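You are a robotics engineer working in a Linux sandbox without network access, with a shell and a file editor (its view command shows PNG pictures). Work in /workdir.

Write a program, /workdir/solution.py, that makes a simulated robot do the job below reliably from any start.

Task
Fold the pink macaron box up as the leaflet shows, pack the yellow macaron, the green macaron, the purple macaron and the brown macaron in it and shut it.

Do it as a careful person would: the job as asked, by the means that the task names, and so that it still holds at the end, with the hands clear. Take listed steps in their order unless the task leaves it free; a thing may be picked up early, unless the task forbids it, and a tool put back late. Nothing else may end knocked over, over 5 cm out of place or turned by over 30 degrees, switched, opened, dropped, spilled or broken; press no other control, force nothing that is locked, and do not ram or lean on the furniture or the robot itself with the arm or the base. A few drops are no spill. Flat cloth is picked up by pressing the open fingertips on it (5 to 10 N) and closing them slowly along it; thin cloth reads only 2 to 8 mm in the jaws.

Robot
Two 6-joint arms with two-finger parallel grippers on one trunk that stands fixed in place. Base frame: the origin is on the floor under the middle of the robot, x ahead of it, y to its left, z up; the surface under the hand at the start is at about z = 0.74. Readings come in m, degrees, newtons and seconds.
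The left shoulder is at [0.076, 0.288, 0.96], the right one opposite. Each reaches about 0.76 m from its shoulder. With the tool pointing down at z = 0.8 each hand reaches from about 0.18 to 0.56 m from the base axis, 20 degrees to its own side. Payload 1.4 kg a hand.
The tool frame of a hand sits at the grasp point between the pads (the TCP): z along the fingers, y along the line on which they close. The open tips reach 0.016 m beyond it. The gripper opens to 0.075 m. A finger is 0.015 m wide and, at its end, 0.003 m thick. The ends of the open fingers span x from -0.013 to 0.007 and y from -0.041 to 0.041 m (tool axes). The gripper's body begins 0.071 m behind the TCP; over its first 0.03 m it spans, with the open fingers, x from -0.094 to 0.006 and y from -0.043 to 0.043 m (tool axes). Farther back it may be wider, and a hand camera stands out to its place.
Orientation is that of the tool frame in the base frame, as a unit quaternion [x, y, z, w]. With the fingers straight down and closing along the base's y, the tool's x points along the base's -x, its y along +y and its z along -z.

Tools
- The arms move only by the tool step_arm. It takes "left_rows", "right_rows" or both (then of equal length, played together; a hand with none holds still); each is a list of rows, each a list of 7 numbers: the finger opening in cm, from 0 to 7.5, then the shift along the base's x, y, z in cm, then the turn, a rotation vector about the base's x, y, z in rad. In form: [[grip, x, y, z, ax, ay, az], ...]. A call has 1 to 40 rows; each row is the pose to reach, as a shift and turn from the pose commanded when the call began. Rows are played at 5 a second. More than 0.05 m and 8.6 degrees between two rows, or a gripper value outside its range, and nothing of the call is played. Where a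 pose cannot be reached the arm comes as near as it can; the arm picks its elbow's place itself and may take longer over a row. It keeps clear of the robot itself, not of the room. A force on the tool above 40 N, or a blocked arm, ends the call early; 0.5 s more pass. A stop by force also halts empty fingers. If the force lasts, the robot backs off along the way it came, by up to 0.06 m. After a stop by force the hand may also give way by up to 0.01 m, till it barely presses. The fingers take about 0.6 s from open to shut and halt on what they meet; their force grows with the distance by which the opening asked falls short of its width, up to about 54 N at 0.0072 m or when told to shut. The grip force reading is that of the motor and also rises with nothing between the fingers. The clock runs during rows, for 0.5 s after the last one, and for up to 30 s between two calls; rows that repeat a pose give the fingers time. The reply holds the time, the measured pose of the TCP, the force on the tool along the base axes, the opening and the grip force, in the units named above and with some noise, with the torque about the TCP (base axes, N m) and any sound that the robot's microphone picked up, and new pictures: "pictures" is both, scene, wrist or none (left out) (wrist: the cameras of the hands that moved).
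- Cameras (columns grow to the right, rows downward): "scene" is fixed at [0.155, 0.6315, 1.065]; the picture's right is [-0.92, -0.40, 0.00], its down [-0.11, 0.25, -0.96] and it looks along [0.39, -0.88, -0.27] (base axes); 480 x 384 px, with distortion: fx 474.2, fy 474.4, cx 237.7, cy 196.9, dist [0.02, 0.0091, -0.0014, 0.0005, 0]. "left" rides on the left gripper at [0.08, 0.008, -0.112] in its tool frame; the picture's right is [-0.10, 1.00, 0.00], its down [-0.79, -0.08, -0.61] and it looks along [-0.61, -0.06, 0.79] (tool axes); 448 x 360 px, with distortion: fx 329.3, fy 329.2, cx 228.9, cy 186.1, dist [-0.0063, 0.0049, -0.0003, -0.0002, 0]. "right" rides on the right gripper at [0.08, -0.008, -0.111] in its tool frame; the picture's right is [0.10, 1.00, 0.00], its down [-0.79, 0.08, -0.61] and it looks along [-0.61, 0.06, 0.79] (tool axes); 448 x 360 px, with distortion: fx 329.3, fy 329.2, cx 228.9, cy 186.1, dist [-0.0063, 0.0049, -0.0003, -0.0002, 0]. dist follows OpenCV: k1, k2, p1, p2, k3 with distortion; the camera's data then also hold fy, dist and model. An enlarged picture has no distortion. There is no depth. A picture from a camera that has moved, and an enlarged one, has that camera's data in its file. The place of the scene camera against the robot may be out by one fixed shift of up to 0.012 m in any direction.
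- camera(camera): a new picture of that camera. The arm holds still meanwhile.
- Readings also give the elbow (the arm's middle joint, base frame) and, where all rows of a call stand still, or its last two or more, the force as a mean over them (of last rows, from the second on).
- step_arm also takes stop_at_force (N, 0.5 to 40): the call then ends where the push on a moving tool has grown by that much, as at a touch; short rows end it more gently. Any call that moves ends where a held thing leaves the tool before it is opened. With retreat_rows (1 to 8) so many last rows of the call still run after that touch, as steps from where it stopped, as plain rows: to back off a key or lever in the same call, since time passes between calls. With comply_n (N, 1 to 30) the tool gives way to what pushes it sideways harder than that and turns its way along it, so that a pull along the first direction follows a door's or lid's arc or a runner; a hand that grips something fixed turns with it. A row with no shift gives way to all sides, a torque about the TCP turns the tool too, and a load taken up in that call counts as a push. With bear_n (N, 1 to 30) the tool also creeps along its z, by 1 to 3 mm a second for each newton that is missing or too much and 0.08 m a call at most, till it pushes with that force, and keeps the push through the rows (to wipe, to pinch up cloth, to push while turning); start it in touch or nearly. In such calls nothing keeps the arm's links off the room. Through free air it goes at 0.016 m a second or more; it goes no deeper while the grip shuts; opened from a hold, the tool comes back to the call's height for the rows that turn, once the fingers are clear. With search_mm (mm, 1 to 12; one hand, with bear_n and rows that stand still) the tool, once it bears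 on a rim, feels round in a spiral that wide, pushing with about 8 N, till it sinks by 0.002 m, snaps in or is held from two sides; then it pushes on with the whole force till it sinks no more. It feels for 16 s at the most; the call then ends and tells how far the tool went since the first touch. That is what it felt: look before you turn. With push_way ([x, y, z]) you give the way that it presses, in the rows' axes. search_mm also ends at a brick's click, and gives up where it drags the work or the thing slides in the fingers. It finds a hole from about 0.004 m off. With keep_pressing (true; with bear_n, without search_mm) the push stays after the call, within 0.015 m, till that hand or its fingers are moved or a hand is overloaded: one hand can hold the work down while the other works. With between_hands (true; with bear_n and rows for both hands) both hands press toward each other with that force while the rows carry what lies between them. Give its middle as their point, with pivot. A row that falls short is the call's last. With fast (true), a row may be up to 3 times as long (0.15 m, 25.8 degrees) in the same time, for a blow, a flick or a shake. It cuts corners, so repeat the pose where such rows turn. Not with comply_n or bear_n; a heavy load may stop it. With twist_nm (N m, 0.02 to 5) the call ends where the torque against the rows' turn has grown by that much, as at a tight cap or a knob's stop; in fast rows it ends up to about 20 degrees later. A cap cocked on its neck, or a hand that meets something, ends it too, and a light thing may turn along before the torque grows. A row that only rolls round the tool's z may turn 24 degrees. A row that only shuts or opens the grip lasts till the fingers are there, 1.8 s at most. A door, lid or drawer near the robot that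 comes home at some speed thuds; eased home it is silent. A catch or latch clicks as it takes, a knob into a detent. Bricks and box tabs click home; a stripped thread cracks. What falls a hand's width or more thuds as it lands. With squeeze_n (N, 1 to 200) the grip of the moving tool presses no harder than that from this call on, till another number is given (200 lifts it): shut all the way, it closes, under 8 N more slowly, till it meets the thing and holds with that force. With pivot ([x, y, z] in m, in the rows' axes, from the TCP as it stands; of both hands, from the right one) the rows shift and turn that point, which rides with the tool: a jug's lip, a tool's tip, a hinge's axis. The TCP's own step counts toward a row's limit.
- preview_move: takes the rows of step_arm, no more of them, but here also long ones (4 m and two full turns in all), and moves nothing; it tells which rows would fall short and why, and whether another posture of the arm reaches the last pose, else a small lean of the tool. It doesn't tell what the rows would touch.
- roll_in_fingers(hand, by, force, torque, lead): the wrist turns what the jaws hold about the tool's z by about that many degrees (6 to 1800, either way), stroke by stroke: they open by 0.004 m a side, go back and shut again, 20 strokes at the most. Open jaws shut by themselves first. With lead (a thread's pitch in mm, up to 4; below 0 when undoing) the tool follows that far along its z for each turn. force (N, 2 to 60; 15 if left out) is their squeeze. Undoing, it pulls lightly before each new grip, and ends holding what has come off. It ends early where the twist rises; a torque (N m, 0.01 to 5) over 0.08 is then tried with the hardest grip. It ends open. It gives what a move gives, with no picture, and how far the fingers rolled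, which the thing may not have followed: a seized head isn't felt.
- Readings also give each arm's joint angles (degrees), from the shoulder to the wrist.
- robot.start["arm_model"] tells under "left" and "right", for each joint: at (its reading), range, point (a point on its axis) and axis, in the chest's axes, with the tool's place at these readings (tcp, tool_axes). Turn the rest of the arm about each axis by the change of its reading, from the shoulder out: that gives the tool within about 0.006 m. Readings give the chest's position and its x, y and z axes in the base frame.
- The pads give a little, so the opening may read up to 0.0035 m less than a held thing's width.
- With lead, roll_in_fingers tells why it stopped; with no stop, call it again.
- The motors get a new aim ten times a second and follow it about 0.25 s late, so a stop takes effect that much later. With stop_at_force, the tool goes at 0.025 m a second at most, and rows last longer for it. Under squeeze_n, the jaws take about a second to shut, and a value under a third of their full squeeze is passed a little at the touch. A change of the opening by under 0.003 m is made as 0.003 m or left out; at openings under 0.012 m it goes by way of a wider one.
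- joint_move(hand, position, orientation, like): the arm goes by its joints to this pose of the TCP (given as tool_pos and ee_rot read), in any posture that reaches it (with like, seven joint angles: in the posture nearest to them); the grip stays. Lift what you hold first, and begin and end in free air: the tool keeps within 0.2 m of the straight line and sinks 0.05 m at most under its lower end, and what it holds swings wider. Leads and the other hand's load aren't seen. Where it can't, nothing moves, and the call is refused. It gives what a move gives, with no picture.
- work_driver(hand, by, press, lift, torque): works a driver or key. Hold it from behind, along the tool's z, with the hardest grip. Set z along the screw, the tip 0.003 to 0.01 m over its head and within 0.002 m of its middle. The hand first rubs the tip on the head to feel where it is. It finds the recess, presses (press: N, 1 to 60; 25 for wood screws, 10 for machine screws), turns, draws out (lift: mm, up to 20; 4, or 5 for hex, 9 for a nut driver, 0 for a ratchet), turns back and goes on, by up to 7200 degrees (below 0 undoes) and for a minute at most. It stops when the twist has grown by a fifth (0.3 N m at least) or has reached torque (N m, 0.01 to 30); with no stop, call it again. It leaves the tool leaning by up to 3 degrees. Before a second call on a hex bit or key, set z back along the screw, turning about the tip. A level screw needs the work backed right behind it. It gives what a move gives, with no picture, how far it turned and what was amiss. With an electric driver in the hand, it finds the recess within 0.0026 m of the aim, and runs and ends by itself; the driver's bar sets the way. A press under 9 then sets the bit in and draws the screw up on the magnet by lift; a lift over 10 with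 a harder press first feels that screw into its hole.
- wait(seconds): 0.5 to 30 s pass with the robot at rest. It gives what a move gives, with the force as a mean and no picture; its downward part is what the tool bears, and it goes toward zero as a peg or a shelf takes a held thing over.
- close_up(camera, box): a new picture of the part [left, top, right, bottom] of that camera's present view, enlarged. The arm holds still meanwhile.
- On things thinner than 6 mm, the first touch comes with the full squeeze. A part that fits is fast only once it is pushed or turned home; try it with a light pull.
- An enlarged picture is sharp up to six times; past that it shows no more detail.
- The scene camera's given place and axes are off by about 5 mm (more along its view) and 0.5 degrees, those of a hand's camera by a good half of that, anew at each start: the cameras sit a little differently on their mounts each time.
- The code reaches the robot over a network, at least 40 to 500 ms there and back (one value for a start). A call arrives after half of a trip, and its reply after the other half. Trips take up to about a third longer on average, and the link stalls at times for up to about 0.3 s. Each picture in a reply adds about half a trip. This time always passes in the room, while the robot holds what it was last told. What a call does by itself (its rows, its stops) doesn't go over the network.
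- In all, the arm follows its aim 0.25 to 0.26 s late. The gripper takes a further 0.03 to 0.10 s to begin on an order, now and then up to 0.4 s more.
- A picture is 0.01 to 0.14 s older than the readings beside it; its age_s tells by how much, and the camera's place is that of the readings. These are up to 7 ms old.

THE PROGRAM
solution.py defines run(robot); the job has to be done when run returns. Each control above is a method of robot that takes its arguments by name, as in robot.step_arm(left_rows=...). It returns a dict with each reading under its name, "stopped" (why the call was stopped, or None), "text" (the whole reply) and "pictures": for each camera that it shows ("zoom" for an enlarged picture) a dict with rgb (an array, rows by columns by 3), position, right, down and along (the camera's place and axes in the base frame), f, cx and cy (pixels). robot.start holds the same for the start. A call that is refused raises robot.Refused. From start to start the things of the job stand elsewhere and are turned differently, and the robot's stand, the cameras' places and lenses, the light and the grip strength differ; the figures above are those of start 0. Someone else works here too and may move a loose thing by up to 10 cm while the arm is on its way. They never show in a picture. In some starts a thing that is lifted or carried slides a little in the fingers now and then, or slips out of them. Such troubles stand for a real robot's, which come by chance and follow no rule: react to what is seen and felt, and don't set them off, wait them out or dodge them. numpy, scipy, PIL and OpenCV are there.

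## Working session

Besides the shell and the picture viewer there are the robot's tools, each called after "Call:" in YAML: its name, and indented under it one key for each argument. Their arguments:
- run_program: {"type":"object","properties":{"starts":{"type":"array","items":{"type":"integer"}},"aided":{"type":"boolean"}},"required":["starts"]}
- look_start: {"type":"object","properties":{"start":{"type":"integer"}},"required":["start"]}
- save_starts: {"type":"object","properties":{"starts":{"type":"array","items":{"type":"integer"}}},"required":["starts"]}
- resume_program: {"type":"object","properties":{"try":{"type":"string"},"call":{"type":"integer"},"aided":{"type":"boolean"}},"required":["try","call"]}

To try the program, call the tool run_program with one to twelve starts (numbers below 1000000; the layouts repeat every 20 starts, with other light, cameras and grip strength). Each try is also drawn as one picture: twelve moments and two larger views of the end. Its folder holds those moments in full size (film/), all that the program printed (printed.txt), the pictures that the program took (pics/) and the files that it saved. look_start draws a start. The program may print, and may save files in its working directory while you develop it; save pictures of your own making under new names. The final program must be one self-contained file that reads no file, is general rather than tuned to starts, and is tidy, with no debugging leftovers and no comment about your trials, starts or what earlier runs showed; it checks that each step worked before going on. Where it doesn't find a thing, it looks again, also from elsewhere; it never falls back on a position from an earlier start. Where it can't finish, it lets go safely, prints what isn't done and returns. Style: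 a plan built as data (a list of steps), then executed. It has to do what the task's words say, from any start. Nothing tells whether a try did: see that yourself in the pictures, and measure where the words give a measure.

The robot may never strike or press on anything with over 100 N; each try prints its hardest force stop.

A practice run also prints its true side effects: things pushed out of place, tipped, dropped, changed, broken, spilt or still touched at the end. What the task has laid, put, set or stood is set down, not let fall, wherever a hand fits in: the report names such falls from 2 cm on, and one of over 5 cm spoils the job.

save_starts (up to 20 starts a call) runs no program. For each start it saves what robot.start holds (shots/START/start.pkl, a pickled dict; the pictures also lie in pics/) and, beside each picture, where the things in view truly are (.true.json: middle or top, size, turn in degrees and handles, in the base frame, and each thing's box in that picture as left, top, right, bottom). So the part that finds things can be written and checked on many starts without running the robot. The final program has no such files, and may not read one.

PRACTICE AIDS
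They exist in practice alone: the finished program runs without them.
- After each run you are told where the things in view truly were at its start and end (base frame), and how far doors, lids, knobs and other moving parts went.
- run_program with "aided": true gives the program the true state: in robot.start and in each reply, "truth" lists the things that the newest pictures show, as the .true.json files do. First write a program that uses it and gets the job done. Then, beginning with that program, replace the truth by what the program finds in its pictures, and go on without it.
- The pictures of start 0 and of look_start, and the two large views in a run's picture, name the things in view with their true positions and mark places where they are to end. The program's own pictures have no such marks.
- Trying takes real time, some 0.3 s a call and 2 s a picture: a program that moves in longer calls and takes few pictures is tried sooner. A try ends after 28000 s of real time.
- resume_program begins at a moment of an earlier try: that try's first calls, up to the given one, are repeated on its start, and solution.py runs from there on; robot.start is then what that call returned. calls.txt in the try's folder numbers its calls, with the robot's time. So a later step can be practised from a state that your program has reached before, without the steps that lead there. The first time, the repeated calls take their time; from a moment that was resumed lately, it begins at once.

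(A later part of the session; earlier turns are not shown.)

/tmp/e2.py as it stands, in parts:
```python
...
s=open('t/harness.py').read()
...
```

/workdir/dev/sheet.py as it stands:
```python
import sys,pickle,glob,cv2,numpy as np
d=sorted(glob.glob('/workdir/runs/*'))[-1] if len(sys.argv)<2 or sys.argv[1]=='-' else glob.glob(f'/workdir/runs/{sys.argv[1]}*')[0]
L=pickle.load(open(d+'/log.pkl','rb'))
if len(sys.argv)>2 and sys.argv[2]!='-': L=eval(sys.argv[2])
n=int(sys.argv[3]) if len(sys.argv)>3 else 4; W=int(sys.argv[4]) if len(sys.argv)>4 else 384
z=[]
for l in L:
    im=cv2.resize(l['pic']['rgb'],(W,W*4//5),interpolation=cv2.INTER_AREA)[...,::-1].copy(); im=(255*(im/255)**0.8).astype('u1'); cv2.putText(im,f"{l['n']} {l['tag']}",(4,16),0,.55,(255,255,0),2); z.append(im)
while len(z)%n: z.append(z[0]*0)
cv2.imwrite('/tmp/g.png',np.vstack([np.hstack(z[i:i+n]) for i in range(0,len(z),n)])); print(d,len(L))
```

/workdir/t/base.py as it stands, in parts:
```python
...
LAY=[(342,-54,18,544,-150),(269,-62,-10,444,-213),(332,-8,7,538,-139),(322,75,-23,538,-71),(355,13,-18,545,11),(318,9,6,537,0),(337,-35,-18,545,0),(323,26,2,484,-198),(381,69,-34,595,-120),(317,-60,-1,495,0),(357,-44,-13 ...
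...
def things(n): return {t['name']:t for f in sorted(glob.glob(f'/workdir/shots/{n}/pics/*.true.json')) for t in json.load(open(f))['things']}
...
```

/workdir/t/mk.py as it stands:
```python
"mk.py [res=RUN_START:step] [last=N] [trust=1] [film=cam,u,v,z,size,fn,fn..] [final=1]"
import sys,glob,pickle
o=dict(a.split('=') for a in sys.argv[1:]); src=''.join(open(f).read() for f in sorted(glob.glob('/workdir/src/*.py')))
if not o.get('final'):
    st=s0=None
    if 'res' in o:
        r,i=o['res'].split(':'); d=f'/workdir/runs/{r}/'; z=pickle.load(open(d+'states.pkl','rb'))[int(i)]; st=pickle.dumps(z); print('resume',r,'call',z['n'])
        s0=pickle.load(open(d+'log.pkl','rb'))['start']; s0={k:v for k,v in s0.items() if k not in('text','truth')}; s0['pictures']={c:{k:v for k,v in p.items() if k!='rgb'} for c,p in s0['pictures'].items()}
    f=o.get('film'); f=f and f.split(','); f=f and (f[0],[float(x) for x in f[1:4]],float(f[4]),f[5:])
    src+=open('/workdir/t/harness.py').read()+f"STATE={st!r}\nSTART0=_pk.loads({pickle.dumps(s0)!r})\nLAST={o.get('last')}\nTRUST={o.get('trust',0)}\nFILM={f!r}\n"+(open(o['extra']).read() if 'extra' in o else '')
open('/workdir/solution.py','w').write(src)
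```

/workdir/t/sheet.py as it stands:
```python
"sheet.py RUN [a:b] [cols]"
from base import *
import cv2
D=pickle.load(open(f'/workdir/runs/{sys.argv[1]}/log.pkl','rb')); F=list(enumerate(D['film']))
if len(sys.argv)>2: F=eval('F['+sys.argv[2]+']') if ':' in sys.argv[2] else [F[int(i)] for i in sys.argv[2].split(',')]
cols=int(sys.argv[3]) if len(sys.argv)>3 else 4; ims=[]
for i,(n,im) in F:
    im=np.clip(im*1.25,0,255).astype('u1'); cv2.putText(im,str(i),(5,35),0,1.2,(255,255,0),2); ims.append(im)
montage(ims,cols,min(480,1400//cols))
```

```bash
cd /workdir; cat t/lg t/tr t/lf; sed -n 1,200p runs/089_start56/log.txt | awk '/== 1/,0' | head -90 | cut -c1-170
```

```text
#!/bin/bash
# lg RUN [grep -v pattern]
cut -c1-190 /workdir/runs/$1*/log.txt | grep -v " rise \| park \|try 1\|${2:-zzzz}" | sed 's/\[ */[/g; s/  */ /g; s/\. / /g; s/\.\]/]/g; s/ ff \[0 0 0\]//'
#!/bin/bash
# tr RUN [before] [max]: troubles with the lines before them
/workdir/t/lg $1 "touch" | grep -B${2:-2} -A1 -m${3:-3} "! stopped\|! .*short" | sed 's/the force on the tool passed its limit at/F/; s/(the readings.*//; s/; the commanded.*//' | cut -c1-150
#!/bin/bash
# lf RUN FN [grep -v]: log from first OBS on, film lines joined
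/workdir/t/lg $1 "${3:-touch\|steer}" | cut -c1-120 | sed "s/$2 //" | paste -sd' ' | sed 's/ \([0-9]* \([a-z_]* \)\?[rl] aim\)/\n\1/g; s/ \([0-9]* \(OBS\|==\|!\|END\)\)/\n\1/g; s/ [0-9]* film/ film/g; s/ [0-9]* M / M /g'
44 == 1 make room to fold t=59
44 -- try 1
45    rise l aim [ 78.4  78.1 182.7] off [-0.5  1.2 -1.2] felt [ 1. -0. -0.] ff [0. 0. 0.] w74.9 g0 T-0.5
46    park l aim [  0. 120. 130.] off [ 0.5  0.4 -0.3] felt [-1.  1.  1.] ff [0. 0. 0.] w74.9 g0 T0.2
47    rise r aim [  40.6 -395.8  180.3] off [-0.9 -0.9 -0.1] felt [-0. -1.  0.] ff [0. 0. 0.] w74.9 g0 T-0.6
48    park r aim [  -0. -120.  130.] off [-0.7 -0.2 -2. ] felt [ 3.  3. -1.] ff [0. 0. 0.] w74.9 g0 T-0.5
49    drag l aim [50. 35. 18.] off [-2.2  1.9 -1.8] felt [ 0. -1.  0.] ff [0. 0. 0.] w0.0 g45 T0.2
49    drag r aim [  20. -195.   18.] off [-0.5 -0.5 -1.1] felt [ 0. -0.  0.] ff [0. 0. 0.] w0.0 g42 T0.3
50    touch l aim [50.  35.   7.5] off [-0.8  1.  -1. ] felt [0. 1. 0.] ff [0. 0. 0.] w0.0 g45 T0.5
51    touch l aim [50.  35.   5.5] off [-1.3  2.  -0.9] felt [ 2. -0. -6.] ff [0. 0. 0.] w0.0 g45 T1.3
52    touch l aim [50.  35.   4.3] off [-1.5  2.  -0. ] felt [ 2. -1. -9.] ff [0. 0. 0.] w0.0 g45 T2.0
53    touch r aim [  20.  -195.     7.5] off [-0.1 -1.2 -0.8] felt [ 0. -1.  1.] ff [0. 0. 0.] w0.0 g42 T0.2
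54    touch r aim [  20.  -195.     5.5] off [-0.3 -0.7 -0.4] felt [1. 0. 0.] ff [0. 0. 0.] w0.0 g42 T0.2
55    touch r aim [  20.  -195.     4.3] off [-0.5 -1.3 -0.5] felt [ 0. -1. -1.] ff [0. 0. 0.] w0.0 g42 T0.7
56    touch r aim [  20.  -195.     3.1] off [-1.  -1.   0.2] felt [ 1.  1. -2.] ff [0. 0. 0.] w0.0 g43 T0.8
57    touch r aim [  20.  -195.     1.9] off [-0.7 -1.4  0.9] felt [ 3.  2. -8.] ff [0. 0. 0.] w0.0 g42 T2.2
58    drag l aim [50.  35.   4.3] off [-4.3  2.2 -0.2] felt [  3.  -1. -15.] ff [ 0.  0. -5.] w0.0 g45 T3.2
58    drag r aim [  20.  -195.     2.8] off [ 0.3 -0.3  1.1] felt [-1. -1. -6.] ff [ 0.  0. -5.] w0.0 g42 T2.0
59    drag l aim [352.8  57.2   4.3] off [-6.5 10.7 -0.2] felt [  4.  -6. -12.] ff [ 1.4 -2.4 -5. ] w0.0 g44 T2.4
59    drag r aim [ 327.4 -175.3    2.8] off [-0.4  0.3 -0. ] felt [ 3. -1. -4.] ff [ 1.1 -2.6 -5. ] w0.0 g42 T0.3
60    drag l aim [359.3  46.5   5.2] off [-11.7  16.9  -1.1] felt [ 5. -7. -9.] ff [ 1.4 -2.4 -5. ] w0.0 g45 T1.2
60    drag r aim [ 327.8 -175.6    2.7] off [ 1.6 -0.5  0.2] felt [ 1. -1. -8.] ff [ 1.1 -2.6 -5. ] w0.0 g42 T1.5
61    drag l aim [364.4  40.3   5.7] off [-8.8 12.  -1.6] felt [ 5. -6. -7.] ff [ 1.4 -2.4 -5. ] w0.0 g45 T0.5
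61    drag r aim [ 325.8 -174.8    3. ] off [ 4.7 -2.5  0. ] felt [-3. -2.  1.] ff [ 1.1 -2.6 -5. ] w0.0 g42 T0.9
62    drag l aim [361.6  45.3   5.9] off [ 3.6  1.  -0.2] felt [-3.  1. -1.] ff [ 1.4 -2.4 -5. ] w0.0 g45 T1.5
62    drag r aim [ 322.7 -172.8    2.8] off [ 8.2 -4.8  0.2] felt [-3. -1. -1.] ff [ 1.1 -2.6 -5. ] w0.0 g43 T1.4
63    drag l aim [349.1  56.2   5.7] off [12.3 -9.   0.5] felt [-4.  3.  4.] ff [ 1.4 -2.4 -5. ] w0.0 g45 T0.0
63    drag r aim [ 319.2 -170.5    2.5] off [ 9.7 -6.9  0.4] felt [-3.  0.  1.] ff [ 1.1 -2.6 -5. ] w0.0 g42 T0.6
64    drag l aim [361.4  47.2   4.3] off [ 1.  -0.5  0.4] felt [ 4. -3. -4.] ff [0. 0. 0.] w0.0 g46 T-0.2
64    drag r aim [ 328.9 -177.4    2.8] off [-1.6 -0.8  0.2] felt [ 4.  0. -4.] ff [0. 0. 0.] w0.0 g42 T-0.1
65    rise l aim [54.3 27.2 95. ] off [ 0.5  0.5 -0.9] felt [-0.  1.  2.] ff [0. 0. 0.] w0.0 g45 T-0.9
66    park l aim [  0. 120. 130.] off [-2.1  0.4 -0. ] felt [-3.  0.  2.] ff [0. 0. 0.] w74.9 g0 T0.1
67    rise r aim [  21.8 -197.4   95. ] off [0.7 1.1 0.2] felt [ 0. -1.  1.] ff [0. 0. 0.] w0.0 g42 T-0.7
68    park r aim [  -0. -120.  130.] off [-0.1  0.7 -0.1] felt [ 3.  2. -2.] ff [0. 0. 0.] w74.9 g0 T-0.2
70 OBS 0 362 0.88 x=289(284) y=55(53) yaw=0(0) 0s
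70 == 2 fold the far side up t=110
70 -- try 1
71    rise l aim [ 19.   85.1 133. ] off [-0.9  1.   0.8] felt [ 1. -0.  1.] ff [0. 0. 0.] w74.9 g0 T-0.7
72    park l aim [  0. 120. 130.] off [-0.4  0.4  0.5] felt [-3.  2.  3.] ff [0. 0. 0.] w74.9 g0 T0.1
73    rise r aim [  17.  -154.8  133. ] off [0.9 0.6 0.8] felt [-0.  0.  1.] ff [0. 0. 0.] w74.9 g0 T-0.7
74    park r aim [  -0. -120.  130.] off [1.2 1.1 0.5] felt [ 3.  2. -0.] ff [0. 0. 0.] w74.9 g0 T-0.5
75    drag l aim [ 0. 35. 18.] off [-0.7  0.6  1.3] felt [ 1.  0. -1.] ff [0. 0. 0.] w0.0 g43 T0.7
75    drag r aim [  20. -195.   18.] off [-0.8 -1.6 -0.9] felt [ 0. -0.  1.] ff [0. 0. 0.] w0.0 g43 T0.2
76    touch l aim [ 0.  35.   7.5] off [-0.3  0.9  0. ] felt [-0. -0. -0.] ff [0. 0. 0.] w0.0 g43 T0.5
77    touch l aim [ 0.  35.   5.5] off [-0.3  0.4 -0.2] felt [ 0. -0. -1.] ff [0. 0. 0.] w0.0 g44 T0.5
78    touch l aim [ 0.  35.   4.3] off [-0.   1.3 -0.3] felt [ 2. -1. -4.] ff [0. 0. 0.] w0.0 g43 T1.2
79    touch l aim [ 0.  35.   3.1] off [-0.2  1.3  0.4] felt [ 3. -2. -9.] ff [0. 0. 0.] w0.0 g44 T2.5
80    touch r aim [  20.  -195.     7.5] off [-0.4 -1.2 -1. ] felt [ 0. -0. -1.] ff [0. 0. 0.] w0.0 g44 T0.5
81    touch r aim [  20.  -195.     5.5] off [-0.2 -0.6 -0.8] felt [ 0.  0. -1.] ff [0. 0. 0.] w0.0 g43 T0.5
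82    touch r aim [  20.  -195.     4.3] off [ 0.1 -0.7 -0.5] felt [ 0. -1. -0.] ff [0. 0. 0.] w0.0 g44 T0.5
83    touch r aim [  20.  -195.     3.1] off [-0.4 -0.6 -0.3] felt [ 1.  0. -1.] ff [0. 0. 0.] w0.0 g43 T0.4
84    touch r aim [  20.  -195.     1.9] off [-0.4 -0.7  0.2] felt [ 1.  1. -7.] ff [0. 0. 0.] w0.0 g43 T2.2
85    drag l aim [-0.  35.   3.5] off [ 1.8 -1.4  1.2] felt [-2.  1. -6.] ff [ 0.  0. -5.] w0.0 g44 T2.2
85    drag r aim [  20.  -195.     2.1] off [-1.6 -1.5  0.4] felt [  3.   0. -10.] ff [ 0.  0. -5.] w0.0 g43 T2.4
86    drag l aim [286.8  53.6   3.5] off [-3.  13.4  0.4] felt [  1.  -7. -11.] ff [-0.3 -2.8 -5. ] w0.0 g44 T1.7
86    drag r aim [ 303.4 -176.5    2.1] off [6.8 7.6 0.9] felt [-1. -5. -4.] ff [-0.4 -2.8 -5. ] w0.0 g44 T2.1
87    drag l aim [289.8  40.2   4.2] off [-6.4 14.9 -0.5] felt [  2.  -7. -10.] ff [-0.3 -2.8 -5. ] w0.0 g43 T1.3
87    drag r aim [ 296.6 -184.1    2. ] off [9.6 4.7 1.1] felt [-3. -3. -2.] ff [-0.4 -2.8 -5. ] w0.0 g43 T1.8
88    drag l aim [293.3  38.7   4.8] off [-10.9  16.2  -1. ] felt [  4.  -7. -11.] ff [-0.3 -2.8 -5. ] w0.0 g43 T1.5
88    drag r aim [ 293.8 -181.2    1.7] off [11.7  1.3  1.3] felt [-3. -1. -5.] ff [-0.4 -2.8 -5. ] w0.0 g43 T2.4
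89    drag l aim [297.8  37.4   5.6] off [-15.4  16.4  -1.8] felt [ 5. -7. -9.] ff [-0.3 -2.8 -5. ] w0.0 g43 T0.7
89    drag r aim [ 291.7 -177.8    1.7] off [13.9 -1.3  1.3] felt [-5. -1. -2.] ff [-0.4 -2.8 -5. ] w0.0 g43 T2.0
90    drag l aim [302.2  37.3   6.1] off [-13.3   7.7  -2.2] felt [ 5. -5. -7.] ff [-0.3 -2.8 -5. ] w0.0 g44 T0.2
90    drag r aim [ 289.6 -175.2    1.5] off [15.5 -4.5  1.3] felt [-5.  0. -6.] ff [-0.4 -2.8 -5. ] w0.0 g43 T2.8
91    drag l aim [288.9  45.    3.5] off [ 3.2 -4.1  1.2] felt [-5.  3.  2.] ff [0. 0. 0.] w0.0 g43 T0.8
91    drag r aim [ 305.1 -179.7    2.1] off [-0.9 -0.7  0.1] felt [ 5.  2. -9.] ff [0. 0. 0.] w0.0 g44 T0.8
92    rise l aim [ 3.9 25.  95. ] off [-0.4 -0.6  0. ] felt [-0. -1.  1.] ff [0. 0. 0.] w0.0 g43 T-0.8
93    park l aim [  0. 120. 130.] off [-0.1  0.7 -0.5] felt [-3.  1.  1.] ff [0. 0. 0.] w74.9 g0 T0.4
94    rise r aim [  20.1 -199.7   95. ] off [ 1.1  1.2 -0.1] felt [ 1. -1. -0.] ff [0. 0. 0.] w0.0 g43 T-0.5
95    park r aim [  -0. -120.  130.] off [-1.4  2.5 -0.6] felt [ 4.  4. -1.] ff [0. 0. 0.] w74.5 g0 T-0.8
97 OBS 1 368 0.90 x=287(283) y=22(20) yaw=-1(-1) 0s
98    rise r aim [  -0.8 -122.5  133. ] off [-1.   1.   0.1] felt [ 0. -0. -0.] ff [0. 0. 0.] w74.5 g0 T-0.5
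99    park r aim [  -0. -120.  130.] off [-1.1  1.3 -0.1] felt [ 1.  2. -1.] ff [0. 0. 0.] w74.5 g0 T-0.1
100    rise l aim [ -4.  117.5 133. ] off [0.7 0.1 1.2] felt [-0. -1. -0.] ff [0. 0. 0.] w74.9 g0 T-0.5
101    park l aim [  0. 120. 130.] off [ 1.4 -1.1 -0.1] felt [ 1.  0. -1.] ff [0. 0. 0.] w74.9 g0 T-0.1
102    pin l aim [-8. 30. 25.] off [-2.   0.7 -0.3] felt [-1.  2. -0.] ff [0. 0. 0.] w0.0 g45 T0.8
103    touch l aim [-8.  30.   7.5] off [-2.7  1.7 -1.6] felt [ 1.  1. -1.] ff [0. 0. 0.] w0.0 g45 T0.9
104    touch l aim [-8.  30.   5.5] off [-2.3  0.4  0.1] felt [ 1. -0. -4.] ff [0. 0. 0.] w0.0 g45 T1.5
105    touch l aim [-8.  30.   4.3] off [-2.4 -1.1  1.2] felt [ 3. -1. -5.] ff [0. 0. 0.] w0.0 g45 T1.5
106    touch l aim [-8.  30.   3.1] off [-2.7 -1.3  2.2] felt [ 2. -2. -6.] ff [0. 0. 0.] w0.0 g45 T1.9
107    bear l aim [-8.  30.   5.3] off [-3.4 -4.4  2.9] felt [  0.   2. -16.] ff [  0.   0. -23.] w0.0 g45 T5.1
108    bear l aim [-8.  30.   4.3] off [-6.1 -6.1  4.3] felt [  1.   0. -23.] ff [  0.   0. -23.] w0.0 g45 T7.2
109 OBS 2 116 0.83 x=289(283) y=19(17) yaw=-1(-1) 0s
110    reach_table r aim [126.5 -32.   25. ] off [ 1.  -1.2  0.1] felt [ 0. -0. -1.] ff [0. 0. 0.] w74.5 g0 T0.7
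111    touch r aim [124.5 -32.    5.5] off [-0.1 -0.9 -0.8] felt [ 3.  2. -3.] ff [0. 0. 0.] w74.5 g0 T1.0
112    touch r aim [124.5 -32.    3.5] off [0.1 0.1 0.8] felt [ 2.  1. -4.] ff [0. 0. 0.] w74.5 g0 T1.7
113    touch r aim [124.5 -32.    2.3] off [0.  0.1 1.5] felt [ 1.  1. -7.] ff [0. 0. 0.] w74.5 g0 T3.0
114    pry r aim [124.5 -32.    5.8] off [0.5 1.3 0.5] felt [-1. -1.  1.] ff [0. 0. 0.] w74.5 g0 T-0.4
115    pry r aim [121.5 -32.    5.5] off [ 2.1  0.4 -0.2] felt [-4. -2.  2.] ff [0. 0. 0.] w74.5 g0 T0.6
116    pry r aim [118.5 -32.    5.8] off [ 2.8  0.7 -0.2] felt [-6. -3.  3.] ff [0. 0. 0.] w74.5 g0 T0.4
```

```bash
cd /workdir; t/lg 089_start41 | grep "OBS\|==\|TROUBLE\|mac\|!" | cut -c1-130 | head -90
```

```text
0 == 0 find the blank and the macarons t=0
44 == 1 make room to fold t=74
71 OBS 0 430 0.96 x=304(298) y=3(0) yaw=1(0) 0s
71 == 2 fold the far side up t=135
97 OBS 1 365 0.94 x=283(278) y=21(19) yaw=-0(-1) 0s
109 OBS 2 123 0.92 x=284(278) y=19(17) yaw=-0(-1) 0s
132 OBS 3 143 0.89 x=278(272) y=16(14) yaw=-3(-4) far=11(9) 0s
154 OBS 4 164 0.85 x=277(272) y=16(14) yaw=-3(-4) ffe=-29(-34) fbe=-34(-37) 0s
154 == 3 fold the near side up t=289
180 OBS 5 456 0.89 x=335(329) y=16(14) yaw=-5(-5) ffe=-35(-34) fbe=-30(-32) 0s
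192 OBS 6 165 0.90 x=335(329) y=15(12) yaw=-5(-5) 0s
215 OBS 7 167 0.88 x=336(330) y=14(11) yaw=-4(-5) nea=10(11) 0s
236 OBS 8 226 0.91 x=336(330) y=14(11) yaw=-4(-5) nfe=-38(-37) nbe=-35(-37) 0s
236 == 4 fold the near back ear in t=447
248 OBS 9 214 0.82 x=337(330) y=12(11) yaw=-4(-5) nbe=85(90) 0s
248 == 5 fold the far back ear in t=480
273 OBS 10 492 0.85 x=314(308) y=20(18) yaw=-2(-3) fbe=-29(-32) nbe=84(89) 0s
298 OBS 11 503 0.85 x=309(303) y=20(18) yaw=-1(-2) fbe=-30(-32) nbe=84(89) 0s
309 OBS 12 208 0.83 x=309(304) y=18(16) yaw=-1(-2) nbe=85(89) 0s
321 OBS 13 212 0.82 x=309(303) y=15(15) yaw=-1(-2) fbe=88(89) nbe=88(89) 0s
321 == 6 fold the far front ear in t=627
334 OBS 14 215 0.97 x=309(304) y=19(15) yaw=-1(-2) 0s
346 OBS 15 212 0.91 x=308(303) y=20(16) yaw=-1(-2) ffe=90(88) 0s
346 == 7 fold the near front ear in t=687
373 OBS 16 478 0.83 x=332(326) y=16(15) yaw=-6(-7) fbe=82(87) nbe=84(89) 0s
385 OBS 17 213 0.88 x=332(326) y=19(16) yaw=-6(-7) fbe=82(87) nbe=84(89) 0s
397 OBS 18 202 0.92 x=333(327) y=21(17) yaw=-6(-7) fbe=82(87) nfe=90(88) nbe=84(89) 0s
397 == 8 raise the front wall t=795
421 OBS 19 430 0.83 x=322(316) y=17(16) yaw=-4(-5) fbe=81(87) nbe=84(89) 0s
447 OBS 20 439 0.83 x=314(308) y=20(19) yaw=-1(-2) fbe=81(87) nbe=83(89) 0s
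459 OBS 21 203 0.87 x=314(308) y=22(19) yaw=-1(-2) fbe=81(87) nbe=83(89) 0s
487 OBS 22 131 0.90 x=311(308) y=21(20) yaw=-1(-2) fbe=81(87) nbe=83(89) rid=9(7) 0s
503 OBS 23 158 0.90 x=312(308) y=22(21) yaw=-1(-2) fbe=81(87) nbe=83(89) fro=29(26) inn=-1(4) 1s
503 == 9 crease the top of the front wall t=1000
510 ! left hand out of reach, approached as far as the arm can: row 19 (row 19: the arm would meet the other arm; short by 0.004 m
510 TROUBLE a pose was out of reach
512 ! left hand out of reach, approached as far as the arm can: row 1 (row 1: the arm would meet the other arm; short by 0.003 m a
522 OBS 24 234 0.84 x=315(309) y=22(21) yaw=-1(-2) fbe=85 fro=30(24) rid=32(56) 0s
525 OBS 25 219 0.80 x=313(309) y=22(21) yaw=-1(-2) fbe=89 fro=28(24) rid=66(56) inn=4(2) 1s
525 == 10 set the far side upright t=1047
525 == 11 set the near side upright t=1047
525 == 12 roll the inner wall into its slots t=1047
538 OBS 26 282 0.87 x=314(309) y=25(22) yaw=-1(-2) fbe=89(87) nbe=85(89) fro=23(24) rid=63(56) inn=-1(1) 0s
549 ! heard: click, click
553 OBS 27 123 0.98 x=311(309) y=23(23) yaw=-2(-2) fbe=89(87) nbe=85(89) rid=76(81) inn=104(98) 1s
553 == 13 seat the front wall t=1110
558 OBS 28 236 0.90 x=314(309) y=25(23) yaw=-2(-2) rid=76(81) inn=104(98) 0s
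565 OBS 29 154 0.96 x=313(309) y=25(24) yaw=-1(-2) rid=76(94) inn=104(85) 1s
565 == 14 raise the back wall t=1140
570 OBS 30 157 0.96 x=313(309) y=24(24) yaw=-1(-2) nbe=86(89) rid=76(94) inn=104(85) 0s
572 OBS 31 59 1.00 x=314(309) y=25(24) yaw=-1(-2) fbe=83(87) nbe=86(89) rid=76(94) inn=104(85) 0s
587 OBS 32 246 0.80 x=312(309) y=21(23) yaw=-0(-1) fbe=86(89) nbe=85(90) rid=76(93) inn=104(87) lid=-1 1s
589 == 15 bend the far wing of the lid t=1194
603 OBS 33 212 0.67 x=312(308) y=92(93) yaw=1(0) nbe=83(90) rid=76(93) inn=104(87) lid=-5 0s
605 == 16 bend the near wing of the lid t=1235
619 OBS 34 248 0.77 x=313(310) y=98(98) yaw=-10(-10) nbe=84(89) rid=76(93) inn=104(88) nw=64(68) 0s
621 == 17 bend the tuck flap t=1278
632 OBS 35 257 0.86 x=313(309) y=59(60) yaw=0(0) fbe=86(89) nbe=83(89) rid=76(93) inn=104(88) bac=9(7) lid=-3 fw=65 nw=68 1s
634 == 18 crease the far wing t=1310
648 OBS 36 185 0.74 x=315(309) y=59(59) yaw=0(0) fbe=86(89) nbe=83(89) bac=13(8) 0s
661 OBS 37 205 0.75 x=313(309) y=60(59) yaw=1(0) fbe=86(89) nbe=83(89) bac=3(8) 0s
661 == 19 crease the near wing t=1363
674 OBS 38 208 0.76 x=313(309) y=60(59) yaw=1(0) fbe=86(89) nbe=83(89) bac=3(8) 0s
674 == 20 let the lid go t=1389
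683 OBS 39 486 0.75 x=313(309) y=61(60) yaw=0(0) fbe=91 rid=76(92) inn=104(88) bac=7 fw=102 1s
683 == 21 raise the back wall again t=1408
688 OBS 40 145 0.94 x=313(309) y=61(60) yaw=0(0) rid=76(92) inn=104(88) bac=10 0s
690 OBS 41 59 0.97 x=314(309) y=62(60) yaw=0(0) fbe=85(89) nbe=83(89) rid=76(92) inn=104(88) 0s
705 OBS 42 354 0.81 x=310(307) y=20(22) yaw=0(0) fbe=87(89) nbe=85(90) rid=76(91) inn=104(89) bac=39 lid=-3 fw=97 fla=71(67) 1s
707 == 22 pack the yellow macaron t=1463
718 OBS 43 154 0.69 x=317(308) y=-146(-149) yaw=-1(0) fbe=87(89) nbe=85(90) rid=76(90) inn=104(89) bac=35(36) lid=-3(0) 0s
718 mac purple 0.90 [466.3 -129.5] true [457 -131 17]
718 mac brown 0.89 [466 -210.5] true [457 -211 17]
721 mac yellow 0.92 [462.3 29.9] true [458 28 17]
723 mac yellow 0.89 [462.7 30 ] true [458 28 17]
727 pick_macaron r aim [462.7 30 12.5] off [0.4 0.1 -0.7] felt [0 -0 -0] w45.2 g6 T0.5
728 pick_macaron r aim [462.7 30 62 ] off [2.1 0.9 0.1] felt [1 1 1] w45.2 g6 T-1.0
729 pack_macaron r aim [27 -30 62] off [0.1 0.3 0.9] felt [-2 -1 5] w45.2 g6 T-0.4
730 OBS 44 61 0.66 x=315(308) y=-145(-149) yaw=-1(0) fbe=87(89) nbe=85(90) rid=76(90) inn=104(89) bac=39(36) lid=-3(0) 0s
750 OBS 45 163 0.70 x=316(308) y=-145(-149) yaw=-0(0) fbe=87(89) nbe=85(90) rid=76(90) inn=104(89) bac=35(36) lid=-4(0) 0s
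750 mac yellow 0.86 [341 -175.6] true [334 -177 14]
750 mac purple 0.91 [465.2 -127.7] true [457 -131 17]
750 mac brown 0.89 [465.4 -208.8] true [457 -211 17]
750 == 23 pack the green macaron t=1544
755 OBS 46 172 0.76 x=317(308) y=-147(-149) yaw=-1(0) fbe=87(89) nbe=85(90) rid=76(90) inn=104(89) 0s
755 mac yellow 0.86 [341.4 -177.1] true [334 -177 14]
755 mac purple 0.90 [466 -129.8] true [457 -131 17]
755 mac brown 0.88 [465.7 -210.7] true [457 -211 17]
758 mac green 0.95 [464.3 -50.1] true [457 -52 17]
760 mac green 0.95 [464 -49.7] true [457 -52 17]
```

```bash
cd /workdir/t; python3 - <<'EOF'
from base import *
for n in range(20):
    T=things(n)
    if 'leaflet' in T: print(n,{k:v for k,v in T['leaflet'].items() if k not in('box','name')},T.get('long plate',{}).get('centre'),LAY[n][3])
EOF
cd ..; t/lg 089_start52 | awk '/== 8/,0' | grep -v "touch\|pin\|bear" | head -75 | cut -c1-120
```

```text
331 == 8 raise the front wall t=592
332 reach_table l aim [0 183 25] off [-1.2 -0.8 0.3] felt [-0 1 -0] w74.6 g0 T0.6
339 pry l aim [-0 181 1.4] off [-0.2 -1.1 0.5] felt [-0 -1 1] w74.6 g0 T-1.0
340 pry l aim [-0 178 1.1] off [0.9 -0.9 -0.6] felt [3 -2 -3] w74.6 g0 T-0.4
341 pry l aim [-0 178 1.6] off [-0.9 -0.2 -0.1] felt [-3 -1 1] w74.6 g0 T-0.3
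342 pry l aim [-0 175 1.5] off [0.3 -0.7 -0.2] felt [3 -2 -3] w74.6 g0 T-0.4
343 pry l aim [-0 175 1.6] off [-1.2 -0.5 0.2] felt [2 -2 -3] ff [0 -1.5 0 ] w74.6 g0 T-0.0
344 pry l aim [-0 175 1.5] off [-0.6 -0.7 0.2] felt [1 -1 -3] ff [0 -3 0] w74.6 g0 T0.2
345 pry l aim [0 175 -1.6] off [1.3 -1.3 1.7] felt [-2 -1 -5] ff [0 -3 0] w74.6 g0 T2.3
346 pry l aim [-0 175 -0.6] off [-3.4 -0.2 1.3] felt [2 -12 1] ff [0 -16 -3] w75.0 g2 T-1.6
346 pry r aim [-17.6 -24.5 3.4] off [-4.2 4.5 1.8] felt [-2 5 -22] ff [0 7.2 -26 ] w0.0 g38 T8.3
347 pry l aim [-0 174.7 5 ] off [-1.3 -1.1 -0.5] felt [-0 -10 1] ff [0 -15.9 -2 ] w75.0 g2 T-1.4
348 pry l aim [-0 174.2 8.8] off [-1.2 -1.1 0.7] felt [-1 -11 0] ff [0 -15.7 -1.4] w75.0 g2 T-1.3
349 pry l aim [-0 173.3 11.9] off [-2.5 -0.2 0.7] felt [1 -10 1] ff [0 -15.4 -0.7] w75.0 g3 T-1.7
350 pry l aim [-0 172 15.7] off [-1.9 0.5 1.4] felt [0 -12 1] ff [0 -15 -1.6] w75.0 g2 T-1.7
351 pry l aim [-0 170.4 19.1] off [0.2 0 0.9] felt [-2 -10 -0] ff [0 -14.5 -2.9] w75.0 g2 T-0.7
352 pry l aim [-0 168.3 23.4] off [-1.5 1.9 -0.1] felt [-0 -10 -1] ff [0 -13.8 -4.2] w75.0 g2 T-1.0
353 pry l aim [-0 165.7 28.3] off [-1.7 2.5 -0 ] felt [0 -11 -0] ff [0 -12.9 -5.5] w75.0 g2 T-1.2
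354 pry l aim [-0 162.5 32.4] off [-0.6 4.2 -1.8] felt [-1 -10 -2] ff [0 -11.8 -6.8] w75.0 g2 T-0.4
355 pry l aim [0 189 32.4] off [0.4 0.6 -1 ] felt [-3 2 4] w74.6 g0 T-0.1
355 pry r aim [-17.6 -24.5 3.4] off [-8.1 3.5 1.7] felt [1 2 -21] ff [0 0 -23] w0.0 g38 T7.9
358 OBS 16 197 0.97 x=357(360) y=15(9) yaw=-2(-1) fbe=88(85) nfe=93(90) rid=5(-0) 0s
359 reach_table l aim [0 183 24.4] off [0.1 -0.3 -0.8] felt [1 -1 -1] w74.6 g0 T0.5
365 raise_front l aim [-0 180 2] off [0.8 0.3 -0.4] felt [1 -1 1] w74.6 g0 T-0.9
366 raise_front l aim [-0 173 2] off [-0.2 2.6 0.3] felt [-1 -3 -2] ff [0 -3 0] w74.8 g0 T0.1
368 raise_front l aim [-0 76.5 78.5] off [-2.5 -5.4 -0.2] felt [4 -4 -2] ff [0 -3 0] w74.6 g0 T-0.5
369 raise_front l aim [-0 150 110] off [0.1 0.5 -0.6] felt [-0 0 2] w74.6 g0 T-0.9
372 OBS 17 218 0.97 x=358(360) y=17(9) yaw=-2(-1) fbe=88(85) fro=5(0) rid=-2(-0) inn=-2(0) 1s
372 -- try 2
373 reach_table l aim [0 183 25] off [-1 -0.1 -1 ] felt [-0 -0 -2] w74.6 g0 T0.9
380 pry l aim [-0 181 1.6] off [1.4 -0.3 1.4] felt [1 -1 0] w74.6 g0 T-0.9
381 pry l aim [0 181 0.8] off [0.6 -0.1 -0.3] felt [3 -1 -1] w74.6 g0 T-0.4
382 pry l aim [-0 181 1.4] off [0.7 -0.4 1.5] felt [-3 1 0] w74.6 g0 T0.1
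383 pry l aim [-0 178 0.6] off [0.4 0.5 -0.8] felt [3 -2 -3] w74.6 g0 T-0.2
384 pry l aim [-0 178 1.7] off [1.7 -0.3 0.6] felt [-3 -0 0] w74.6 g0 T-0.0
385 pry l aim [0 178 1.2] off [1.3 0.6 -0 ] felt [3 -2 -1] w74.6 g0 T-0.5
386 pry l aim [-0 175 1.5] off [0 0.8 -0.5] felt [2 -0 -3] w74.6 g0 T0.1
387 pry l aim [-0 175 1.8] off [0.4 0.2 0.3] felt [2 -2 -1] ff [0 -1.5 0 ] w74.6 g1 T-0.7
388 pry l aim [0 175 1.4] off [2.8 -1 -0.3] felt [-1 -2 -3] ff [0 -3 0] w74.6 g1 T0.9
389 pry l aim [-0 175 2] off [1.8 -0.3 0 ] felt [1 -2 0] ff [0 -3 0] w74.6 g0 T-0.9
390 pry l aim [0 175 -1.4] off [1.1 -0.5 1.6] felt [1 -2 -8] ff [0 -3 0] w74.6 g0 T2.5
391 pry l aim [-0 175 -0.4] off [-1.9 -0 1.7] felt [2 -12 -1] ff [0 -16 -3] w75.0 g3 T-0.9
391 pry r aim [-15.2 -24 3.4] off [-6 4.7 2.3] felt [-0 6 -24] ff [0 7.2 -26 ] w0.0 g39 T8.6
392 pry l aim [-0 174.7 5.2] off [0.1 -0.8 0.4] felt [0 -11 1] ff [0 -15.9 -2 ] w75.0 g2 T-1.7
393 pry l aim [-0 174.2 8.3] off [-0.8 0.5 0.6] felt [1 -13 2] ff [0 -15.7 -1.4] w75.0 g2 T-2.1
394 pry l aim [-0 173.3 12 ] off [-0.1 0.4 0.3] felt [0 -11 1] ff [0 -15.4 -0.7] w75.0 g2 T-1.5
395 pry l aim [-0 172 16.2] off [-0.4 0.7 -1.1] felt [1 -12 0] ff [0 -15 -1.6] w75.0 g2 T-1.6
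396 pry l aim [-0 170.4 21.4] off [-0.8 0.9 -0.3] felt [1 -11 -0] ff [0 -14.5 -2.9] w75.0 g2 T-1.4
397 pry l aim [-0 168.3 25 ] off [2.9 0.1 0.6] felt [-3 -9 -2] ff [0 -13.8 -4.2] w75.0 g2 T0.2
398 pry l aim [-0 165.7 28.2] off [0.4 2.7 -1 ] felt [-0 -10 -1] ff [0 -12.9 -5.5] w75.0 g2 T-0.9
399 pry l aim [-0 162.5 33.3] off [-1.3 4 -1.3] felt [2 -9 -2] ff [0 -11.8 -6.8] w75.0 g2 T-0.9
400 pry l aim [0 189 32.6] off [0.3 0.3 -0.8] felt [-4 1 4] w74.6 g0 T-0.0
400 pry r aim [-15.2 -24 3.4] off [-7.3 3.8 2 ] felt [-1 -1 -19] ff [0 0 -23] w0.0 g39 T7.8
403 OBS 18 208 0.97 x=357(359) y=15(9) yaw=-2(-2) fbe=88(85) nfe=93(90) fro=4(0) rid=3(0) inn=-7(0) 0s
404 reach_table l aim [0 183 24.6] off [-0.4 -0.3 -1.6] felt [-0 0 -1] w74.6 g0 T0.8
411 raise_front l aim [-0 180 1.7] off [2.6 0.4 -0.3] felt [0 -1 1] w74.6 g0 T-0.9
412 raise_front l aim [-0 173 1.7] off [-3.1 4 0.2] felt [4 -5 -3] ff [0 -3 0] w75.0 g2 T-0.6
414 raise_front l aim [-0 76.5 78.2] off [-0.2 -7 0 ] felt [4 -3 -2] ff [0 -3 0] w74.6 g0 T-0.4
415 raise_front l aim [-0 150 110] off [2.2 1 0.2] felt [0 -0 1] w74.6 g0 T-0.9
418 OBS 19 216 0.97 x=358(359) y=16(9) yaw=-2(-2) fbe=88(85) nfe=92(90) fro=5(-0) rid=-2(0) inn=-2(0) 1s
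418 -- try 3
419 reach_table l aim [0 183 25] off [-0.8 1.5 -1.6] felt [-0 -0 1] w74.6 g0 T0.2
426 pry l aim [-0 181 1] off [1.7 0.4 -0.3] felt [0 -1 1] w74.6 g0 T-0.9
427 pry l aim [-0 178 1.2] off [1.3 0.6 -0.2] felt [2 -1 -3] w74.6 g0 T0.0
428 pry l aim [-0 175 1.2] off [0.8 0.3 -0.2] felt [3 -1 -2] w74.6 g0 T-0.4
429 pry l aim [-0 175 1.2] off [-2.3 0.2 -0.5] felt [4 -1 -3] ff [0 -1.5 0 ] w74.6 g0 T-0.4
430 pry l aim [-0 175 1.4] off [3.5 -2 -0.4] felt [-3 -1 -2] ff [0 -3 0] w74.6 g1 T0.6
431 pry l aim [0 175 -1.3] off [-0.3 -0.6 1 ] felt [1 -2 -4] ff [0 -3 0] w74.6 g1 T1.3
432 pry l aim [-0 175 -1] off [-1.7 -0.8 1 ] felt [1 -9 -3] ff [0 -16 -3] w75.0 g2 T0.4
432 pry r aim [-14.6 -23.5 3.4] off [-6.6 3.7 1.9] felt [0 6 -22] ff [0 7.2 -26 ] w0.0 g38 T7.7
433 pry l aim [-0 174.7 4.6] off [-2.2 0.1 0.4] felt [1 -11 2] ff [0 -15.9 -2 ] w75.0 g2 T-2.2
434 pry l aim [-0 174.2 7.6] off [-0.6 -0.3 0.5] felt [-0 -11 2] ff [0 -15.7 -1.4] w75.0 g2 T-1.8
435 pry l aim [-0 173.3 11.5] off [-1.8 0.2 0.2] felt [1 -10 1] ff [0 -15.4 -0.7] w75.0 g2 T-1.8
436 pry l aim [-0 172 15.7] off [-1.5 0.3 0.9] felt [1 -11 0] ff [0 -15 -1.6] w75.0 g2 T-1.6
437 pry l aim [-0 170.4 19.2] off [-1.8 1.7 0 ] felt [1 -12 -0] ff [0 -14.5 -2.9] w75.0 g2 T-1.4
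```

```bash
cd /workdir; t/lg 089_start52 | grep "OBS" | cut -c1-110 | sed -n '1,3p;12,32p'; cd t; python3 mk.py res=089_start52:8 last=9 film=scene,0,130,20,220,pry extra=/dev/stdin <<'EOF'
_bp=build_plan
def build_plan(): return [s._replace(tries=1) for s in _bp()]
EOF
```

```text
66 OBS 0 440 0.94 x=375(375) y=22(15) yaw=-6(-5) 0s
91 OBS 1 428 0.90 x=374(373) y=22(15) yaw=-5(-5) 0s
102 OBS 2 155 0.95 x=374(373) y=19(12) yaw=-6(-5) 0s
284 OBS 11 216 0.86 x=362(362) y=13(8) yaw=-2(-1) ffe=-26(-35) nbe=88(91) 0s
296 OBS 12 207 0.79 x=361(362) y=13(8) yaw=-2(-1) ffe=-26(-35) fbe=88(89) 0s
307 OBS 13 197 0.94 x=361(362) y=17(9) yaw=-2(-1) ffe=-36(-35) 0s
319 OBS 14 203 0.88 x=361(361) y=16(9) yaw=-2(-1) ffe=89(88) fbe=88(85) 0s
331 OBS 15 198 0.87 x=361(361) y=17(9) yaw=-2(-1) fbe=88(85) nfe=92(90) 0s
358 OBS 16 197 0.97 x=357(360) y=15(9) yaw=-2(-1) fbe=88(85) nfe=93(90) rid=5(-0) 0s
372 OBS 17 218 0.97 x=358(360) y=17(9) yaw=-2(-1) fbe=88(85) fro=5(0) rid=-2(-0) inn=-2(0) 1s
403 OBS 18 208 0.97 x=357(359) y=15(9) yaw=-2(-2) fbe=88(85) nfe=93(90) fro=4(0) rid=3(0) inn=-7(0) 0s
418 OBS 19 216 0.97 x=358(359) y=16(9) yaw=-2(-2) fbe=88(85) nfe=92(90) fro=5(-0) rid=-2(0) inn=-2(0) 1s
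444 OBS 20 205 0.98 x=356(359) y=14(8) yaw=-3(-2) fbe=88(85) nfe=93(90) fro=5(0) inn=-7(-0) 0s
458 OBS 21 214 0.97 x=357(359) y=16(8) yaw=-2(-2) fbe=88(85) nfe=92(90) fro=5(-0) rid=-2(0) inn=-2(0) 1s
484 OBS 22 210 0.98 x=355(358) y=14(8) yaw=-3(-2) fbe=88(85) nfe=93(90) fro=4(0) rid=3(-0) inn=-7(0) 0s
498 OBS 23 217 0.97 x=356(358) y=16(8) yaw=-3(-2) fbe=88(85) nfe=92(90) fro=5(0) rid=-2(-0) inn=-3(0) 1s
529 OBS 24 210 0.98 x=355(358) y=14(8) yaw=-3(-2) fbe=88(85) nfe=93(90) fro=5(0) inn=-7(-0) 0s
544 OBS 25 199 0.98 x=356(358) y=15(8) yaw=-3(-2) fbe=88(85) nfe=92(90) fro=5(0) rid=-2(-0) 1s
572 OBS 26 212 0.97 x=355(357) y=14(7) yaw=-3(-2) fbe=88(85) nfe=93(90) fro=6(0) inn=-7(0) 0s
586 OBS 27 217 0.97 x=356(357) y=16(8) yaw=-3(-2) fbe=88(85) nfe=92(90) fro=5(-0) rid=-2(0) inn=-3(1) 1s
resume 089_start52 call 331
```

Call:
resume_program:
  try: "089_start52"
  call: 331
  aided: true

```text
start 52: the program ran to its end; ended at 671 s after 59 calls; force stops 0; side effects: mac box is still touched; picture: runs/090_start52/film.png
truly, at the start (base frame, m): pink macaron box middle [0.391, 0.002, 0.741], turned 163.0 degrees; macaron middle [0.586, 0.148, 0.757], turned 91.0 degrees; pink macaron box inside top [0.39, 0.001, 0.743], turned 163.0 degrees; macaron middle [0.588, 0.068, 0.757], turned 131.0 degrees; macaron middle [0.59, -0.012, 0.757], turned 171.0 degrees; macaron middle [0.591, -0.092, 0.757], turned -149.0 degrees; pink macaron box back wall middle [0.362, -0.094, 0.741], turned to -0.0 degrees (shut 90.0, open 0.0); pink macaron box lid middle [0.335, -0.186, 0.741], turned to -0.0 degrees (shut 90.0, open 0.0); pink macaron box right back ear middle [0.271, -0.066, 0.741], turned to 0.0 degrees (shut 90.0, open 0.0); pink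 macaron box right lid wing middle [0.252, -0.164, 0.741], turned to 0.0 degrees (shut 90.0, open 0.0); pink macaron box left lid wing middle [0.415, -0.213, 0.741], turned to 0.0 degrees (shut 90.0, open 0.0); pink macaron box left back ear middle [0.454, -0.121, 0.741], turned to 0.0 degrees (shut 90.0, open 0.0); pink macaron box right side middle [0.299, 0.03, 0.741], turned to -0.0 degrees (shut 90.0, open 0.0); pink macaron box lid flap middle [0.308, -0.273, 0.741], turned to 0.0 degrees (shut 90.0, open 0.0); pink macaron box right front ear middle [0.329, 0.128, 0.741], turned to -0.0 degrees (shut 90.0, open 0.0); pink macaron box left side middle [0.482, -0.025, 0.741], turned to -0.0 degrees (shut 90.0, open 0.0)
truly, at the end (base frame, m): pink macaron box middle [0.36, 0.009, 0.741], turned 179.0 degrees; macaron middle [0.586, 0.148, 0.757], turned 91.0 degrees; pink macaron box inside top [0.36, 0.007, 0.743], turned 179.0 degrees; macaron middle [0.588, 0.068, 0.757], turned 131.0 degrees; macaron middle [0.59, -0.012, 0.757], turned 171.0 degrees; macaron middle [0.591, -0.092, 0.757], turned -149.0 degrees; pink macaron box right back ear middle [0.314, -0.063, 0.765], turned to 90.8 degrees (shut 90.0, open 0.0); pink macaron box right side middle [0.289, 0.011, 0.766], turned to 91.2 degrees (shut 90.0, open 0.0); pink macaron box back wall middle [0.358, -0.092, 0.742], turned to 0.2 degrees (shut 90.0, open 0.0); pink macaron box left back ear middle [0.403, -0.067, 0.766], turned to 85.2 degrees (shut 90.0, open 0.0); pink macaron box left side middle [0.432, 0.007, 0.766], turned to 89.0 degrees (shut 90.0, open 0.0); pink macaron box right front ear middle [0.32, 0.083, 0.765], turned to 89.9 degrees (shut 90.0, open 0.0); pink macaron box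 left front ear middle [0.404, 0.082, 0.766], turned to 87.8 degrees (shut 90.0, open 0.0); pink macaron box front wall middle [0.362, 0.11, 0.742], turned to 0.2 degrees (shut 90.0, open 0.0); pink macaron box wall top middle [0.363, 0.137, 0.742], turned to -0.3 degrees (shut 90.0, open 0.0); pink macaron box inner wall middle [0.364, 0.164, 0.742], turned to -0.2 degrees (shut 90.0, open 0.0)
truly, parts that move: pink macaron box back wall turns from 90 (shut) to 0 (open) degrees: -0 at the start, -0 to 0.2 on the way, 0.2 at the end; pink macaron box lid turns from 90 (shut) to 0 (open) degrees: -0 at the start, -0.1 to -0 on the way, -0 at the end; pink macaron box right back ear turns from 90 (shut) to 0 (open) degrees: 0 at the start, -78.9 to 166.9 on the way, 90.8 at the end; pink macaron box right lid wing turns from 90 (shut) to 0 (open) degrees: 0 at the start, 0 to 0.3 on the way, 0.2 at the end; pink macaron box left lid wing turns from 90 (shut) to 0 (open) degrees: 0 at the start, 0 to 0.2 on the way, 0.1 at the end; pink macaron box left back ear turns from 90 (shut) to 0 (open) degrees: 0 at the start, -73.7 to 167.3 on the way, 85.2 at the end; pink macaron box right side turns from 90 (shut) to 0 (open) degrees: -0 at the start, -0 to 161.4 on the way, 91.2 at the end; pink macaron box lid flap turns from 90 (shut) to 0 (open) degrees: 0 at the start, 0 to 0.2 on the way, 0.2 at the end
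FAILED 8 raise the front wall
 | x=360 y=9 yaw=-1 nbe=91 fbe=85 nea=91 nfe=90 far=89 ffe=88
```

```bash
cd /workdir/t; ./lf 090 pry | cut -c1-140 | head -30; python3 sheet.py 090_start52 7:19 4
```

```text
331 == 8 raise the front wall t=0
332 reach_table l aim [0 183 25] off [-0.7 -0.7 0.6] felt [-0 0 -1] w74.6 g0 T0.8
340 l aim [-0 181 1.1] off [1.4 -1.5 0.2] felt [1 -1 0] w74.6 g0 T-1.0 film 0 x=361 y=10 yaw=-1 nbe=91 fbe=85 nea=91 nfe=90 far=89 ffe=88
342 l aim [-0 178 1] off [0.6 -0.4 -0.6] felt [4 -2 -3] w74.6 g0 T-0.5 film 1 
344 l aim [-0 178 1.4] off [1.3 -0.4 -0.1] felt [-1 -0 0] w74.6 g0 T-0.4 film 2 
346 l aim [-0 175 1.3] off [-0 0.3 -0.6] felt [1 -1 -3] w74.6 g0 T0.1 film 3 
348 l aim [-0 175 1.5] off [-0.4 0.4 0.4] felt [1 -1 -3] ff [0 -1.5 0 ] w74.6 g0 T-0.0 film 4 
350 l aim [0 175 1.1] off [-1.3 -0.1 0.3] felt [3 -3 -2] ff [0 -3 0] w74.8 g1 T-0.4 film 5 
352 l aim [0 175 -2.1] off [-1.9 0.1 1.9] felt [3 -3 -6] ff [0 -3 0] w74.6 g1 T1.4 film 6 
354 l aim [-0 175 -0.9] off [-2.2 -0.6 1.8] felt [2 -10 1] ff [0 -16 -3] w75.0 g2 T-1.5
354 r aim [-17.6 -24.5 3.4] off [-5.4 4.8 2 ] felt [-0 5 -23] ff [0 7.2 -26 ] w0.0 g39 T8.7 film 7 
356 l aim [-0 174.7 4.7] off [1.5 -1.6 0.7] felt [-3 -10 1] ff [0 -15.9 -2 ] w75.0 g2 T-1.0 film 8 x=360 y=9 fro=2
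358 l aim [-0 174.2 7.6] off [-1.3 -0.3 0.4] felt [1 -11 1] ff [0 -15.7 -1.4] w75.0 g2 T-1.8 film 9 rid=2 inn=2
360 l aim [-0 173.3 11.7] off [-0.8 -0.2 1.6] felt [0 -11 0] ff [0 -15.4 -0.7] w75.0 g2 T-1.4 film 10 rid=5 inn=4
362 l aim [-0 172 14.7] off [-0.9 0.8 0.9] felt [0 -12 -0] ff [0 -15 -1.6] w75.0 g2 T-1.3 film 11 rid=6 inn=6
364 l aim [-0 170.4 19.1] off [-1.6 1.5 -0.7] felt [2 -10 1] ff [0 -14.5 -2.9] w75.0 g2 T-1.8 film 12 rid=7 inn=7
366 l aim [-0 168.3 24.5] off [-0.9 1.9 0.7] felt [0 -11 -2] ff [0 -13.8 -4.2] w75.0 g2 T-0.6 film 13 rid=10 fro=5 inn=9
368 l aim [-0 165.7 27.6] off [1.2 2.2 -0.5] felt [-2 -10 -3] ff [0 -12.9 -5.5] w75.0 g2 T0.1 film 14 rid=11 inn=11
370 l aim [-0 162.5 32.4] off [-0.4 4.6 -2.1] felt [-0 -10 -2] ff [0 -11.8 -6.8] w75.0 g2 T-0.5 film 15 rid=13 inn=13
372 l aim [0 189 32.1] off [0.5 1.3 -0.7] felt [-4 1 4] w74.6 g0 T0.2
372 r aim [-17.6 -24.5 3.4] off [-6.9 3.8 1.8] felt [-1 1 -22] ff [0 0 -23] w0.0 g39 T8.4 film 16 
376 OBS 0 191 0.97 x=358(360) y=15(9) yaw=-2(-1) fbe=88(85) nfe=93(90) fro=3(0) 0s
377 reach_table l aim [0 183 24.1] off [-1.6 -0.1 -2.6] felt [-0 -0 -1] w74.6 g0 T0.6
383 raise_front l aim [-0 180 2.1] off [1.2 0.7 -0.6] felt [0 -1 1] w74.6 g0 T-0.9
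384 raise_front l aim [-0 173 2.1] off [-1.5 -0.5 0.8] felt [4 -2 -5] ff [0 -3 0] w74.6 g0 T0.1
386 raise_front l aim [-0 76.5 78.6] off [-0.1 -6.1 -0.1] felt [4 -3 -2] ff [0 -3 0] w74.6 g0 T-0.3
387 raise_front l aim [-0 150 110] off [1.8 -0.2 -1.5] felt [-0 -0 0] w74.6 g0 T-0.6
390 OBS 1 215 0.96 x=358(360) y=17(9) yaw=-2(-1) fbe=88(85) nfe=93(90) nbe=93(91) fro=5(0) rid=-2(-0) inn=-3(-0) 1s
390 END x=360 y=9 yaw=-1 nbe=91 fbe=85 nea=91 nfe=90 far=89 ffe=88
```

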